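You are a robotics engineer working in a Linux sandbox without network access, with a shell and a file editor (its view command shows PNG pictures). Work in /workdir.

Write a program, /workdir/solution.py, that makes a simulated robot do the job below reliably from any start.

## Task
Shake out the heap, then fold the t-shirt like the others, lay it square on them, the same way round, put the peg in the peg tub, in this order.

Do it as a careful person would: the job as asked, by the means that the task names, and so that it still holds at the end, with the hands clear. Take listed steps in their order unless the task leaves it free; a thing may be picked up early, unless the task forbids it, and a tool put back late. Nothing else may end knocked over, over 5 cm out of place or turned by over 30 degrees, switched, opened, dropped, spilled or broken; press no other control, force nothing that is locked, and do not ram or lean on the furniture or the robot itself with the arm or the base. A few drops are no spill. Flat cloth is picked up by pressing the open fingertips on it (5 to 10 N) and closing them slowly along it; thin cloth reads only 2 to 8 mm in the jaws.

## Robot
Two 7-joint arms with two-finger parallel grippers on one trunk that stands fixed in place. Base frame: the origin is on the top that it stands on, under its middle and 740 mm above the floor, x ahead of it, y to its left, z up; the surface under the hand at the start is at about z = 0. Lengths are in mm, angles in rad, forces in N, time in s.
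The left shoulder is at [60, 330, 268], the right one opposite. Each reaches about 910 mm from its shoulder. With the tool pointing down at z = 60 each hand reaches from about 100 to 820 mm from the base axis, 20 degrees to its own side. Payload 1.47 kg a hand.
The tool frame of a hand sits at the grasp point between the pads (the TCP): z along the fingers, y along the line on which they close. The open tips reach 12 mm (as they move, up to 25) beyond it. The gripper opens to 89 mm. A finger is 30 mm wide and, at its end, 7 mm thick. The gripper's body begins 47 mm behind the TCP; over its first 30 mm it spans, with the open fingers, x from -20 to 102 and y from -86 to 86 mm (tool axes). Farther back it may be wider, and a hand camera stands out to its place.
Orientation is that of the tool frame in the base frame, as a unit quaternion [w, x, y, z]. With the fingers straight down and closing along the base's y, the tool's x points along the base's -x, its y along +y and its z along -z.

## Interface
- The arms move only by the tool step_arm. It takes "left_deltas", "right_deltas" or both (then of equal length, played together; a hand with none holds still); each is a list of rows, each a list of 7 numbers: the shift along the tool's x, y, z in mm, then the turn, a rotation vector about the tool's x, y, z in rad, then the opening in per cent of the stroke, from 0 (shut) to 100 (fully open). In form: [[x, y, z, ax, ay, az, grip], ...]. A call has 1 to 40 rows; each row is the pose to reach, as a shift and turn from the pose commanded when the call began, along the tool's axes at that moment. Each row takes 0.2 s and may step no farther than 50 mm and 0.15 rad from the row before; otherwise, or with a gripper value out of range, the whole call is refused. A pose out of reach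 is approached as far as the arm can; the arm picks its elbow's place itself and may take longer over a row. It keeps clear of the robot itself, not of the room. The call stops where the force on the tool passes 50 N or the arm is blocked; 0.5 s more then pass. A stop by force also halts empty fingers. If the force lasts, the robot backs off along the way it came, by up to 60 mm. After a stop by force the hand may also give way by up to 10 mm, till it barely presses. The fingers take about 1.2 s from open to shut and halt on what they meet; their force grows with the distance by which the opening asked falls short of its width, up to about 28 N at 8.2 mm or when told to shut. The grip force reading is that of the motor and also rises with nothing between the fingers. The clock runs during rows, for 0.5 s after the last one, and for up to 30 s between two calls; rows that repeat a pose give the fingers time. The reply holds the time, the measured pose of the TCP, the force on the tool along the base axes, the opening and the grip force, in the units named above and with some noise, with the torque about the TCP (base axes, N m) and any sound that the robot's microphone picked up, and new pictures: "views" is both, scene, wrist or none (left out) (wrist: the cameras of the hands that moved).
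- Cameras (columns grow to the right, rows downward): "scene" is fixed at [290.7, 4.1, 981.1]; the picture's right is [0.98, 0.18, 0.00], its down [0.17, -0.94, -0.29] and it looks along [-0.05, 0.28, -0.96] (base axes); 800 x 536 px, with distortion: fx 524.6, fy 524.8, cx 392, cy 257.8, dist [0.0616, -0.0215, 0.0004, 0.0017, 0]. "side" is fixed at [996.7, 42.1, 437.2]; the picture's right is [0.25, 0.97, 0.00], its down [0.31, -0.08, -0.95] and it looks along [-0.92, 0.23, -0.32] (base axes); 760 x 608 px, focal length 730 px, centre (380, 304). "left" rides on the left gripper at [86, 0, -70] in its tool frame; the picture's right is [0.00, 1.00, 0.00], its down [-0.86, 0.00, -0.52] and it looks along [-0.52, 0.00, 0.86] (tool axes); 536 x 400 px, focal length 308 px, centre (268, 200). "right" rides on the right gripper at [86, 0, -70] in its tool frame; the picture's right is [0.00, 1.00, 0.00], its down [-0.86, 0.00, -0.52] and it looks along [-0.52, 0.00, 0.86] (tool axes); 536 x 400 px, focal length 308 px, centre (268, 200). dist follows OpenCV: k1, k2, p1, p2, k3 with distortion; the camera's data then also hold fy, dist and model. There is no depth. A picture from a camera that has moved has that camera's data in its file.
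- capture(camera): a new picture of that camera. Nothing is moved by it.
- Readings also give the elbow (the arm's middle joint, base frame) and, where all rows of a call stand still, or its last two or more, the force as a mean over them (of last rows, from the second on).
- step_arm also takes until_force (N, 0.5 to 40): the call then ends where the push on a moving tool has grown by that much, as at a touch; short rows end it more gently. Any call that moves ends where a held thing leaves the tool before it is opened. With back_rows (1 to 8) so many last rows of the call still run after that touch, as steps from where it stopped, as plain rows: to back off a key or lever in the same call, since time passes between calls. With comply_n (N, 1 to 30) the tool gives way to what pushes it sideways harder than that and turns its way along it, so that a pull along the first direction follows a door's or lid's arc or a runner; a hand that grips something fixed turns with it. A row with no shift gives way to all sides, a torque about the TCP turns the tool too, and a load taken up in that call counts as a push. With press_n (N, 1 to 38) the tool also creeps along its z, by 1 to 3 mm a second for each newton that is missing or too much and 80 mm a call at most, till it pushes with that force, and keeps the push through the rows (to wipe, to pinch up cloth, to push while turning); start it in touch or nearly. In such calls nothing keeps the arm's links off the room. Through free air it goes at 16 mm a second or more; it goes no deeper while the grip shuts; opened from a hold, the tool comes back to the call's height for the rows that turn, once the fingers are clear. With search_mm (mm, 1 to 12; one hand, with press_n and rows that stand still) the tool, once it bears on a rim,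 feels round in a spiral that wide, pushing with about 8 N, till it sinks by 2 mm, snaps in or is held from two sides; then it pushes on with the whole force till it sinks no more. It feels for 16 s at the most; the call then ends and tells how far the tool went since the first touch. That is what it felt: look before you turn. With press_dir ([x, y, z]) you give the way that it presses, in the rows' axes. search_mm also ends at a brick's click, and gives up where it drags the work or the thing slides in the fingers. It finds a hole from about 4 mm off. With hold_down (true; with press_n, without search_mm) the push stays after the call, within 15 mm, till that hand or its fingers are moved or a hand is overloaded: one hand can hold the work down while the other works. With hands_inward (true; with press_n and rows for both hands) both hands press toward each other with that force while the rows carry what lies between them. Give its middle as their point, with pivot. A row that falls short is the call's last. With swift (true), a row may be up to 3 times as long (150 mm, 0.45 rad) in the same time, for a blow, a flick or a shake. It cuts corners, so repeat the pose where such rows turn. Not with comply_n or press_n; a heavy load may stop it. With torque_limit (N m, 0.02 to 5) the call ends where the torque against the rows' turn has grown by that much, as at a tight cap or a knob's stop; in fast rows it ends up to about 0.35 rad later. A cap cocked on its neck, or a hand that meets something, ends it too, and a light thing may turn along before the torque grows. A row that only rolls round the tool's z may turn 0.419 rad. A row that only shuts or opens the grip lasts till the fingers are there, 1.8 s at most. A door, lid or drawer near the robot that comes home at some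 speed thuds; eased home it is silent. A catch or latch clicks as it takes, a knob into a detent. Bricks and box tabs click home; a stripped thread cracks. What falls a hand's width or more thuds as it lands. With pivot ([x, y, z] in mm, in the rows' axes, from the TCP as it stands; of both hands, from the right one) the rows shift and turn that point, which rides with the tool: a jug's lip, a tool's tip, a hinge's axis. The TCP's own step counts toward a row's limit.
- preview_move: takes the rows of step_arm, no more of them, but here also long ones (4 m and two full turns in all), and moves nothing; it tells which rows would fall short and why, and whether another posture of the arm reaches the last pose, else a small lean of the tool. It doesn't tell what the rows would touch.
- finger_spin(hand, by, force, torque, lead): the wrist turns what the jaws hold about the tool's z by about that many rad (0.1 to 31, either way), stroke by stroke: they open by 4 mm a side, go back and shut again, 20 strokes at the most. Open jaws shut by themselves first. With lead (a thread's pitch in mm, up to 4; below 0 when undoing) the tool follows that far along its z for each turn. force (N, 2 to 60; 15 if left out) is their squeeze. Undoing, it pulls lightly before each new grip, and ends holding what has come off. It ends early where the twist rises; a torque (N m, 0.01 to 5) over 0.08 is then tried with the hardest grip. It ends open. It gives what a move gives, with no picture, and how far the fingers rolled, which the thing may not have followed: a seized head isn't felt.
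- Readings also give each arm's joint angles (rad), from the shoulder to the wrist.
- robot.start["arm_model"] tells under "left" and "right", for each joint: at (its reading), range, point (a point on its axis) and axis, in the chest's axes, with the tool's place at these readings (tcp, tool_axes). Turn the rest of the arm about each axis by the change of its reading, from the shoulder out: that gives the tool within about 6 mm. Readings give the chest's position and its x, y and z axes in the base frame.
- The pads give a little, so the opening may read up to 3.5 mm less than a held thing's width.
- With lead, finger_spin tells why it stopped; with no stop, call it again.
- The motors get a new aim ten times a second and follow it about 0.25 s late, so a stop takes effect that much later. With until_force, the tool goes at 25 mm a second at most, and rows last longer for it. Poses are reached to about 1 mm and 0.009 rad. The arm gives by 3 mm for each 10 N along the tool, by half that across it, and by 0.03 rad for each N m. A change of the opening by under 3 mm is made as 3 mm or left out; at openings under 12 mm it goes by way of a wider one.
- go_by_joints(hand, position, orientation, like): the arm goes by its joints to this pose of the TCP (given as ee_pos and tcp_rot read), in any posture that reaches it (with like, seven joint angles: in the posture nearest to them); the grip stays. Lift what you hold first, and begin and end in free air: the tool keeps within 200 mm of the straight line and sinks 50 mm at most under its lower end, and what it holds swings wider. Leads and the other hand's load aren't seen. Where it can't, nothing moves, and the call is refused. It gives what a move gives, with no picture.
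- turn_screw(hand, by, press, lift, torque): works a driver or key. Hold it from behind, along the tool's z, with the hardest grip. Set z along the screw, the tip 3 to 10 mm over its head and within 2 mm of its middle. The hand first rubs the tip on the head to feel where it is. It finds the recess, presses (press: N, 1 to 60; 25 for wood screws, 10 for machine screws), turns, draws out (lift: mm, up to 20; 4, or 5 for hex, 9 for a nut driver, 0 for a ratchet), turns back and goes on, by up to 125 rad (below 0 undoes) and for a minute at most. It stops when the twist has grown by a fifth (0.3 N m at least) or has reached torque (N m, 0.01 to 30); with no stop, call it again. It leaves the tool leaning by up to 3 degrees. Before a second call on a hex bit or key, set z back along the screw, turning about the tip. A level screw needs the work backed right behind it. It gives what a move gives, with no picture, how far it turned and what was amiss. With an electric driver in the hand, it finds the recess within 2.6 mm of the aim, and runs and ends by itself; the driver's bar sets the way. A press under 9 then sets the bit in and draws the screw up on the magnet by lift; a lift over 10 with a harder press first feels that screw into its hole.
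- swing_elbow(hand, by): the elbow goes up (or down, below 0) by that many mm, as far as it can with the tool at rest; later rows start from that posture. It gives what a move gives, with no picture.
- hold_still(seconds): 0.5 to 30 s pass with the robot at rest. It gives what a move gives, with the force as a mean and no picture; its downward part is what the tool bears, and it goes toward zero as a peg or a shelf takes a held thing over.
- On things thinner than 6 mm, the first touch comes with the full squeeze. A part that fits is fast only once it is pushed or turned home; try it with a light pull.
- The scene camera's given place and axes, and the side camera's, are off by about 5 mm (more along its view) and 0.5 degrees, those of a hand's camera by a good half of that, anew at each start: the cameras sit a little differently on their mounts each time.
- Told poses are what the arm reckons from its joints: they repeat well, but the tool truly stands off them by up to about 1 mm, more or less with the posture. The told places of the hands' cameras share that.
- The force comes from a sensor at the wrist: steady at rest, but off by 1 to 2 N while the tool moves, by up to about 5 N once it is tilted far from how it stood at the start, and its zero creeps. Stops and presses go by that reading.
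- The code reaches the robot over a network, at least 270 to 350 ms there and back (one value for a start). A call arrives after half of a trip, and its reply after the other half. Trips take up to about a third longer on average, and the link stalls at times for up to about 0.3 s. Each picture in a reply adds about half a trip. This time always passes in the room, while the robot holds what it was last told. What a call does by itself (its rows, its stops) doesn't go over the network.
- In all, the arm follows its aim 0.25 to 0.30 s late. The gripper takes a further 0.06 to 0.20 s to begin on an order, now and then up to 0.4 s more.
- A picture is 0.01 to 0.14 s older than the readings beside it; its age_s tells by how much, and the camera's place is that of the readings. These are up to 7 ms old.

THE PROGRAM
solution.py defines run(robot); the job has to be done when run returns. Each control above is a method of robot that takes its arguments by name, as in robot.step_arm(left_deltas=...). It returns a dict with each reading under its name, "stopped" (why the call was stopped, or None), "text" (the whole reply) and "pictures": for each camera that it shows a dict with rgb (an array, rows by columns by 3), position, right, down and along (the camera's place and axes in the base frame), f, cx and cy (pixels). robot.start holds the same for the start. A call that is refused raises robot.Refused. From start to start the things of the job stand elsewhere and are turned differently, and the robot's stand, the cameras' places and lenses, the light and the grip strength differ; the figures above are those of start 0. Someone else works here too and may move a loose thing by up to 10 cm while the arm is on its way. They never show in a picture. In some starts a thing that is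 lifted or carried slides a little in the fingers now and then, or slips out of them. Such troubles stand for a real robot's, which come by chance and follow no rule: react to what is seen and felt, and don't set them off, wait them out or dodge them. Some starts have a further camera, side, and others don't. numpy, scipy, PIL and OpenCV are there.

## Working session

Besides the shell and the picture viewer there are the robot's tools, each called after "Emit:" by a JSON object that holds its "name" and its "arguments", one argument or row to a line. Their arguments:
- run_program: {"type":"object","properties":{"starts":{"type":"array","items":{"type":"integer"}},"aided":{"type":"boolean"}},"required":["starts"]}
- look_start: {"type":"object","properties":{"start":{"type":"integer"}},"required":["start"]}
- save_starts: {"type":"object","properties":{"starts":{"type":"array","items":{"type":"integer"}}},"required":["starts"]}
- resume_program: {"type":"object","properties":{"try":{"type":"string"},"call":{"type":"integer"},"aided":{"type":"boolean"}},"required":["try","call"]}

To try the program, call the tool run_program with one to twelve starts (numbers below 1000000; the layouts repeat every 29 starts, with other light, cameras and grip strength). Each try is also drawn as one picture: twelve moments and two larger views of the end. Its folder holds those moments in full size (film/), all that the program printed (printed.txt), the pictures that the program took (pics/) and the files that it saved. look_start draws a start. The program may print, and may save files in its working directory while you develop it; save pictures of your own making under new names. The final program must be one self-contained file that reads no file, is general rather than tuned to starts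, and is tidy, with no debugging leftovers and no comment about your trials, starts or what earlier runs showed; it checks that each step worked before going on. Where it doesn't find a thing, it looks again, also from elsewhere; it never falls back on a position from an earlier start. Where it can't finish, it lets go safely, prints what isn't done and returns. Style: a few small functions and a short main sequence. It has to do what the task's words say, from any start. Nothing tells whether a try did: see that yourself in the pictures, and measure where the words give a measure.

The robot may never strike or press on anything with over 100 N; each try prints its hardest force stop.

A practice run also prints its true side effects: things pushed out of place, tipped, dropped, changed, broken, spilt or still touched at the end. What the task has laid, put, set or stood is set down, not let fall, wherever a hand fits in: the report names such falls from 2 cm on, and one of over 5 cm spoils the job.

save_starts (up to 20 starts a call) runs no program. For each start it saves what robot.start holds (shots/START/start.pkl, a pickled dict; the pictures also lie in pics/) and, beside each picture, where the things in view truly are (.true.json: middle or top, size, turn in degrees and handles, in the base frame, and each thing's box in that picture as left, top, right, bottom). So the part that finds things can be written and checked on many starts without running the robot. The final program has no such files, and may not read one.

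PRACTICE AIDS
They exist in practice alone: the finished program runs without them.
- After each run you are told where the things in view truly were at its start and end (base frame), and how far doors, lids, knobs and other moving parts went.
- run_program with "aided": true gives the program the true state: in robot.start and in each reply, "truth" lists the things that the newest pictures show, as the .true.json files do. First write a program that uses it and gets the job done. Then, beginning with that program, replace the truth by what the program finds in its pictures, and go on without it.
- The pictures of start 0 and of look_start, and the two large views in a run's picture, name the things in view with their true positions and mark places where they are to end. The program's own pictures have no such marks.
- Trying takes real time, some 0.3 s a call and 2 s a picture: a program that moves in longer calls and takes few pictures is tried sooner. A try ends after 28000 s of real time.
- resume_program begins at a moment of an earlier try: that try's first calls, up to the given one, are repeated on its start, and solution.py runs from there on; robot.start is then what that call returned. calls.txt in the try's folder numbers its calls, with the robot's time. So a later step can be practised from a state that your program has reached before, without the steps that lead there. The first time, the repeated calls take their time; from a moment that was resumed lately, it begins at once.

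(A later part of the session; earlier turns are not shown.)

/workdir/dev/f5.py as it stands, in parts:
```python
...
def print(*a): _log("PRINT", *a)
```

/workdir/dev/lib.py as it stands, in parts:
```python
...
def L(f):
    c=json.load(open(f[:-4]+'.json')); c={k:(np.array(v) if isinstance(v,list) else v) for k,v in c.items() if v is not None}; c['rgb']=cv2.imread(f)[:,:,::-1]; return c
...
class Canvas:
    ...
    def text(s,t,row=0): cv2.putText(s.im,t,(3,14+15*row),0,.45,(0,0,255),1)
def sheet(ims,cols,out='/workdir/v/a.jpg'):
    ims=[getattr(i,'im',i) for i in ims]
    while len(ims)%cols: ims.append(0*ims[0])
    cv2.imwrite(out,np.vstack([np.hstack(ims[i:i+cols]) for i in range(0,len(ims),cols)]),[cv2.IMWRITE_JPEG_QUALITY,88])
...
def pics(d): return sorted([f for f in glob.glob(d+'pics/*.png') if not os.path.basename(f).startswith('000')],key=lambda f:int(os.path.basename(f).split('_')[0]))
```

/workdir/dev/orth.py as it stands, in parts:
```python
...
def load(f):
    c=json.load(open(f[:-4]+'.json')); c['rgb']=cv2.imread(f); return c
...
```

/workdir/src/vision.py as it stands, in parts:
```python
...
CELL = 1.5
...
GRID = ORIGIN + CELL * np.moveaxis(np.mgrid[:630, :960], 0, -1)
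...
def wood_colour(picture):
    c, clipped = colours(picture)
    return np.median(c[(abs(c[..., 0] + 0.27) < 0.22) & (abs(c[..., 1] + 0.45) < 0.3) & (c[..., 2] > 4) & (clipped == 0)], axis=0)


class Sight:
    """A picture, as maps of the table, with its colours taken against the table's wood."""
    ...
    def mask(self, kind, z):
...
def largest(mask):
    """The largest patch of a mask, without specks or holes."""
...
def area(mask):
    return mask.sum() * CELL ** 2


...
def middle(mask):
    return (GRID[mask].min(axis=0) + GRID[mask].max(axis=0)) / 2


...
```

View /workdir/v/s1.jpg

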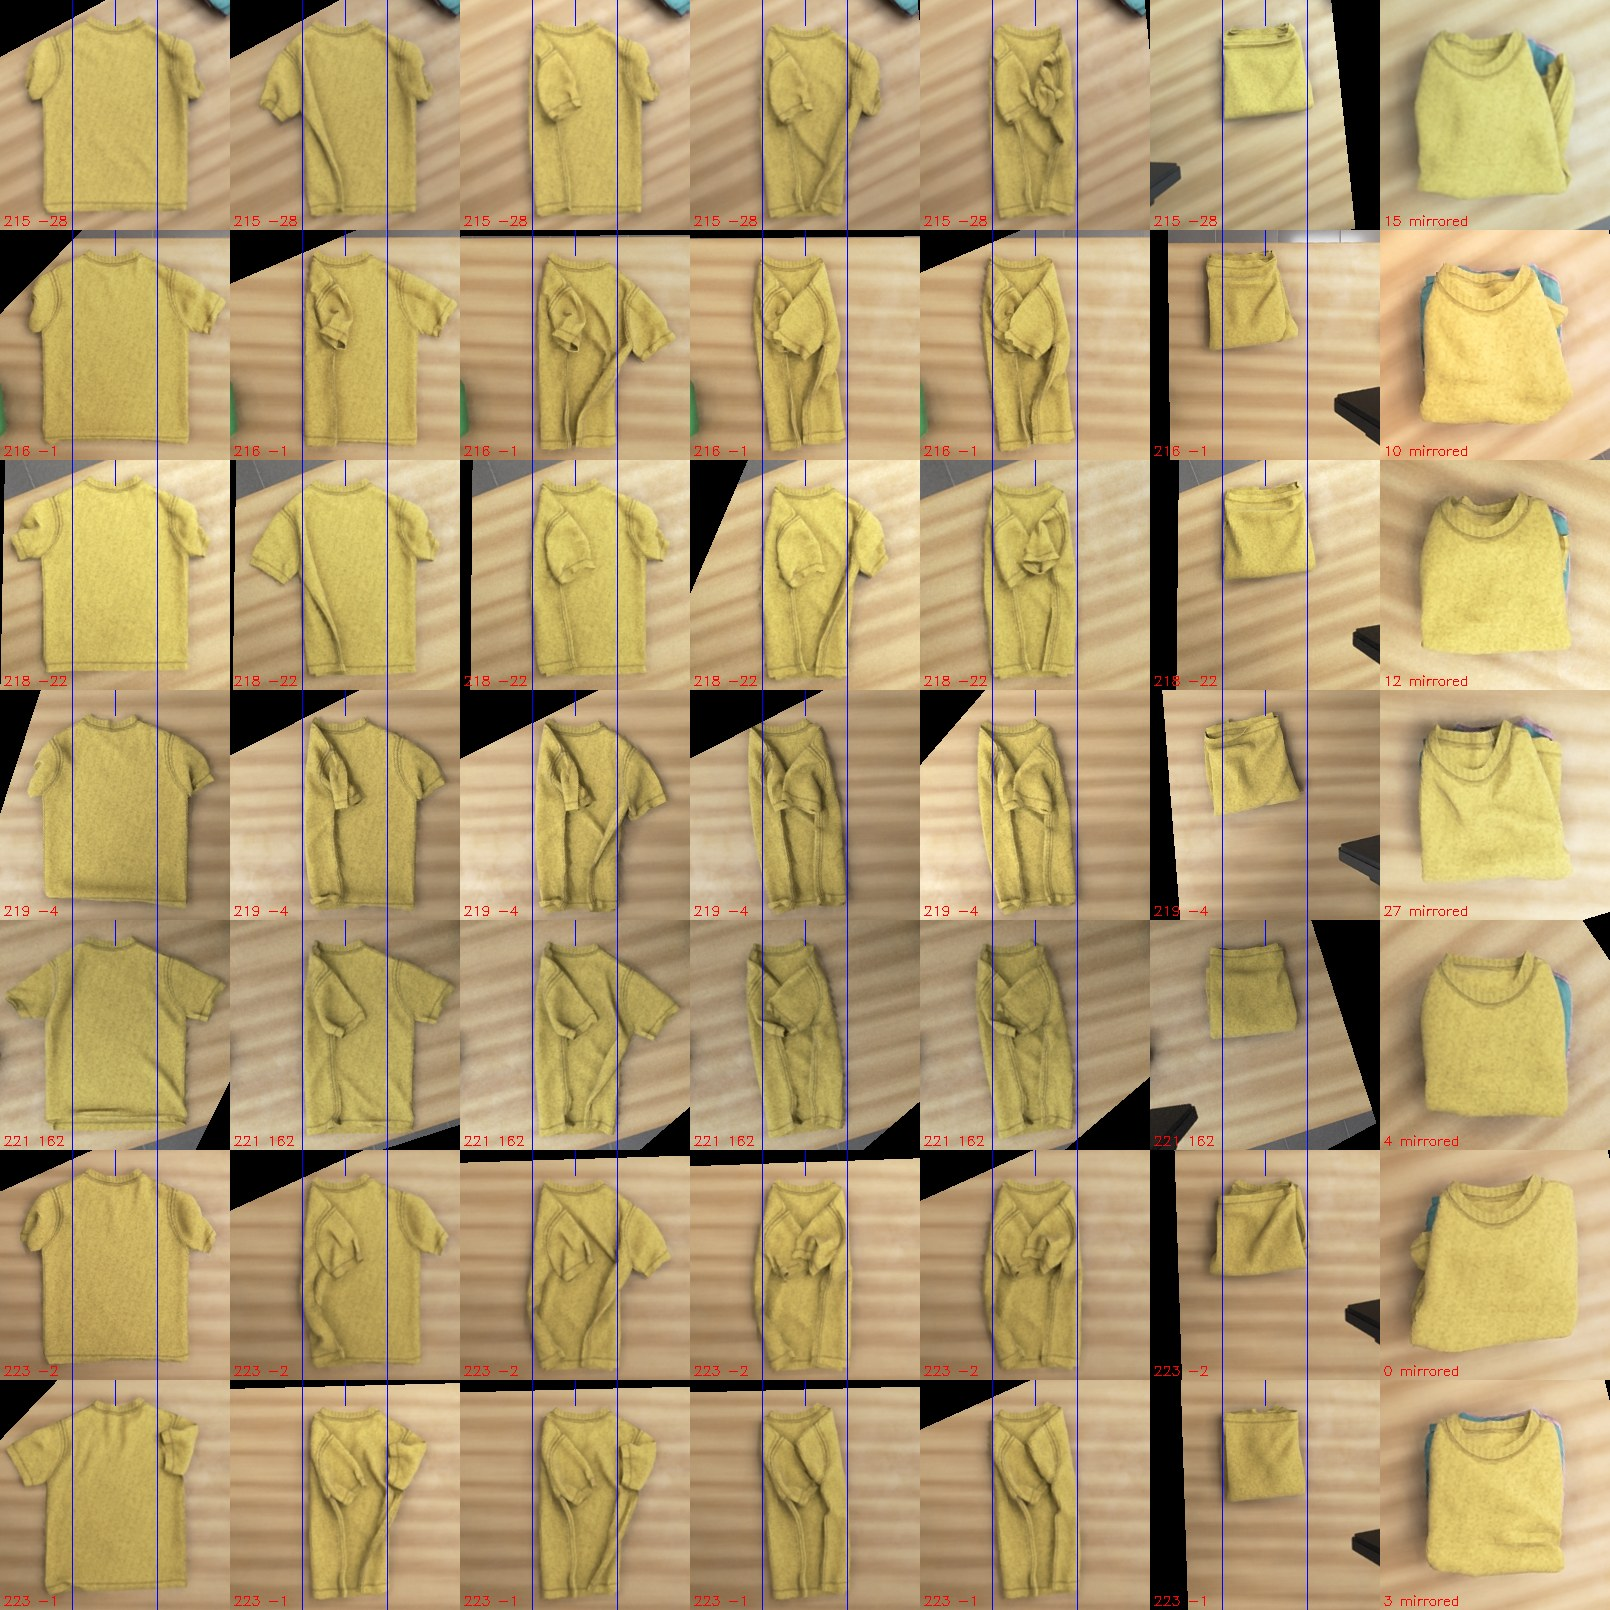

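```bash
cd /workdir && python3 - <<'EOF'
exec(open('dev/lib.py').read())
ims=[]
def fill(m):
    (c,(a,b),t)=cv2.minAreaRect(GRID[m].astype(np.float32)); return area(m)/((a+CELL)*(b+CELL))
for d in sorted(glob.glob('runs/05[34]_start*/')):
    s=d.split('start')[1][:-1]; fs=[f for f in pics(d) if 'left' in f or 'right' in f]
    wood={c:wood_colour(L([f for f in fs if c in f][0])) for c in ('left','right')}
    SG=lambda f: Sight(L(f),wood['left' if 'left' in f else 'right'])
    H=[json.load(open(f[:-4]+'.json'))['position'][2] for f in fs]
    i=max(k for k in range(len(fs)) if abs(H[k]-430)<25)
    m=largest(SG(fs[i]).mask('shirt',50))
    pile=max((largest(SG(fs[k]).mask('pile',38)) for k in range(i-6,i) if abs(H[k]-360)<20),key=area)
    sg=SG(fs[-1]); tub=largest(sg.mask('tub',48))
    print(s,'fill shirt %.2f pile %.2f'%(fill(m),fill(pile)))
    cv=Canvas(L(fs[-1]),middle(tub),80,.8,30); cv.text(s); ims.append(cv)
sheet(ims,8)
EOF
```

```text
200 fill shirt 0.83 pile 0.89
201 fill shirt 0.89 pile 0.89
202 fill shirt 0.89 pile 0.89
203 fill shirt 0.87 pile 0.89
204 fill shirt 0.87 pile 0.89
205 fill shirt 0.84 pile 0.89
206 fill shirt 0.88 pile 0.89
207 fill shirt 0.89 pile 0.89
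208 fill shirt 0.89 pile 0.89
209 fill shirt 0.87 pile 0.89
210 fill shirt 0.86 pile 0.89
211 fill shirt 0.87 pile 0.89
212 fill shirt 0.86 pile 0.88
213 fill shirt 0.87 pile 0.89
214 fill shirt 0.83 pile 0.90
215 fill shirt 0.84 pile 0.89
216 fill shirt 0.81 pile 0.89
217 fill shirt 0.89 pile 0.89
218 fill shirt 0.87 pile 0.89
219 fill shirt 0.86 pile 0.90
220 fill shirt 0.85 pile 0.88
221 fill shirt 0.87 pile 0.89
222 fill shirt 0.86 pile 0.89
223 fill shirt 0.89 pile 0.89
```

View /workdir/v/a.jpg

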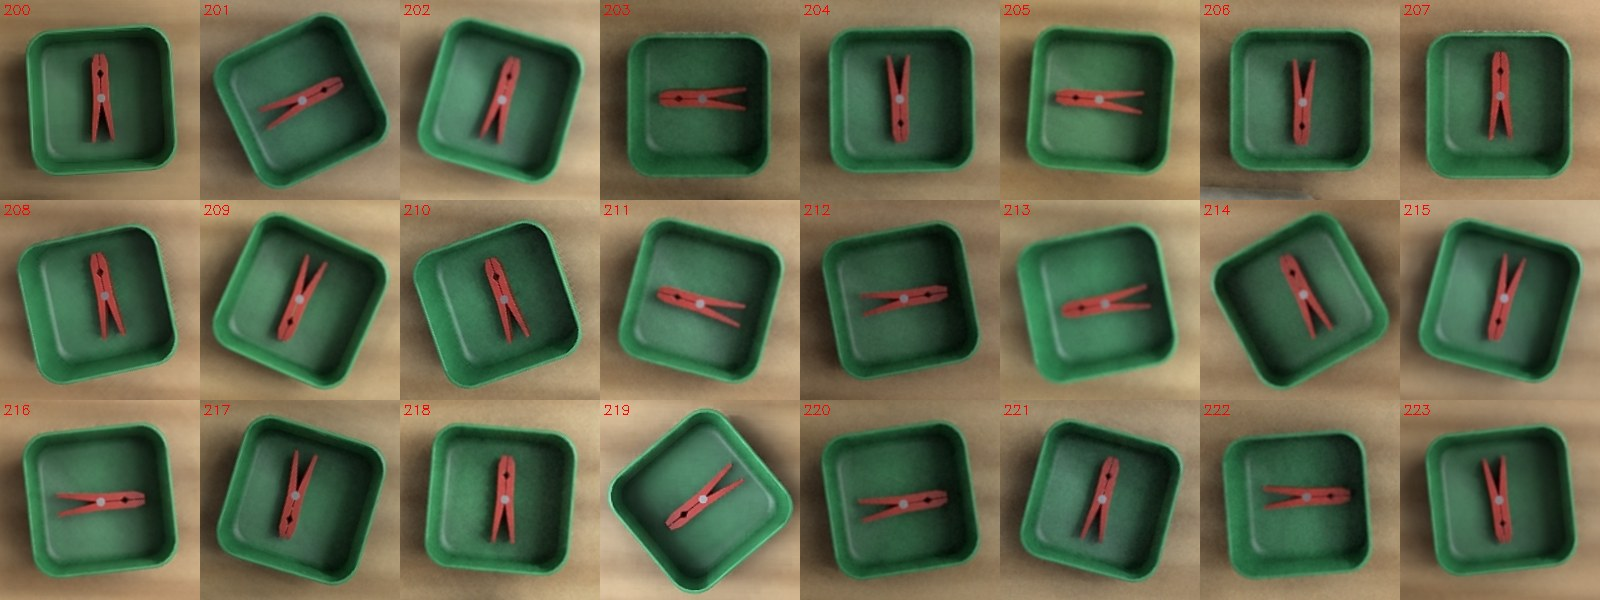

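```bash
cd /workdir && cmp solution.py dev/final_v1.py && cmp solution.py runs/054_start223/solution.py && cmp solution.py runs/053_start200/solution.py && echo same; grep -n -E 'open\(|truth|pickle|imwrite|debug|start [0-9]|TODO' solution.py; grep -n '#' solution.py | cut -c1-150
```

```text
same
12:TIP = 25.0                        # shut fingertips reach this far beyond the TCP
13:WRIST = 247.0                     # from the TCP back to the wrist's centre
15:VIEW_LEAN = 0.33                  # at this lean, what is under the camera shows clear of the fingers
16:WRIST_GAP = 150.0                 # least distance between the two wrists
17:WRIST_ROOM = (190, -450), (620, 450)      # where a wrist is clear of the camera's mast and of walls
18:ROLL_RANGE = 2.8                  # usable wrist roll to either side of the arm's plane
20:BODY_WIDTH, BODY_LENGTH, SLEEVE_SPAN = 248.0, 338.0, 375.0      # the shirt, lying flat
21:STRIP = np.array([335.0, 150.0])                                # length and width with its sides folded in
22:FOLDED = np.array([176.0, 161.0])                               # and folded like those on the pile
23:NEAT = np.array([25.0, 25.0, 18.0])                             # limits for size, edges and parts sticking out
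25:PATIENCE = 2000.0                 # seconds after which the shirt is not shaken out again
32:# ---------------------------------------------------------------- geometry
143:# ---------------------------------------------------------------- arms
256:# ---------------------------------------------------------------- pictures
261:# Clipping turns wood yellowish: the most that is believed of a colour with none, red, or red and green clipped
436:# ---------------------------------------------------------------- the table
438:#          height of its outline, least area, camera height for a good look
532:# ---------------------------------------------------------------- shaking out
534:# Half outlines of the laid shirt, from where the hands end: held by its hem, and by other corners
653:            # Held off its side seams, a hem never gives a flat shirt: then other corners get a turn
689:# ---------------------------------------------------------------- folding
754:# ---------------------------------------------------------------- onto the pile
756:# A hanging packet is laid down through these places: along it from its middle, and above the surface
833:# ---------------------------------------------------------------- the peg
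```

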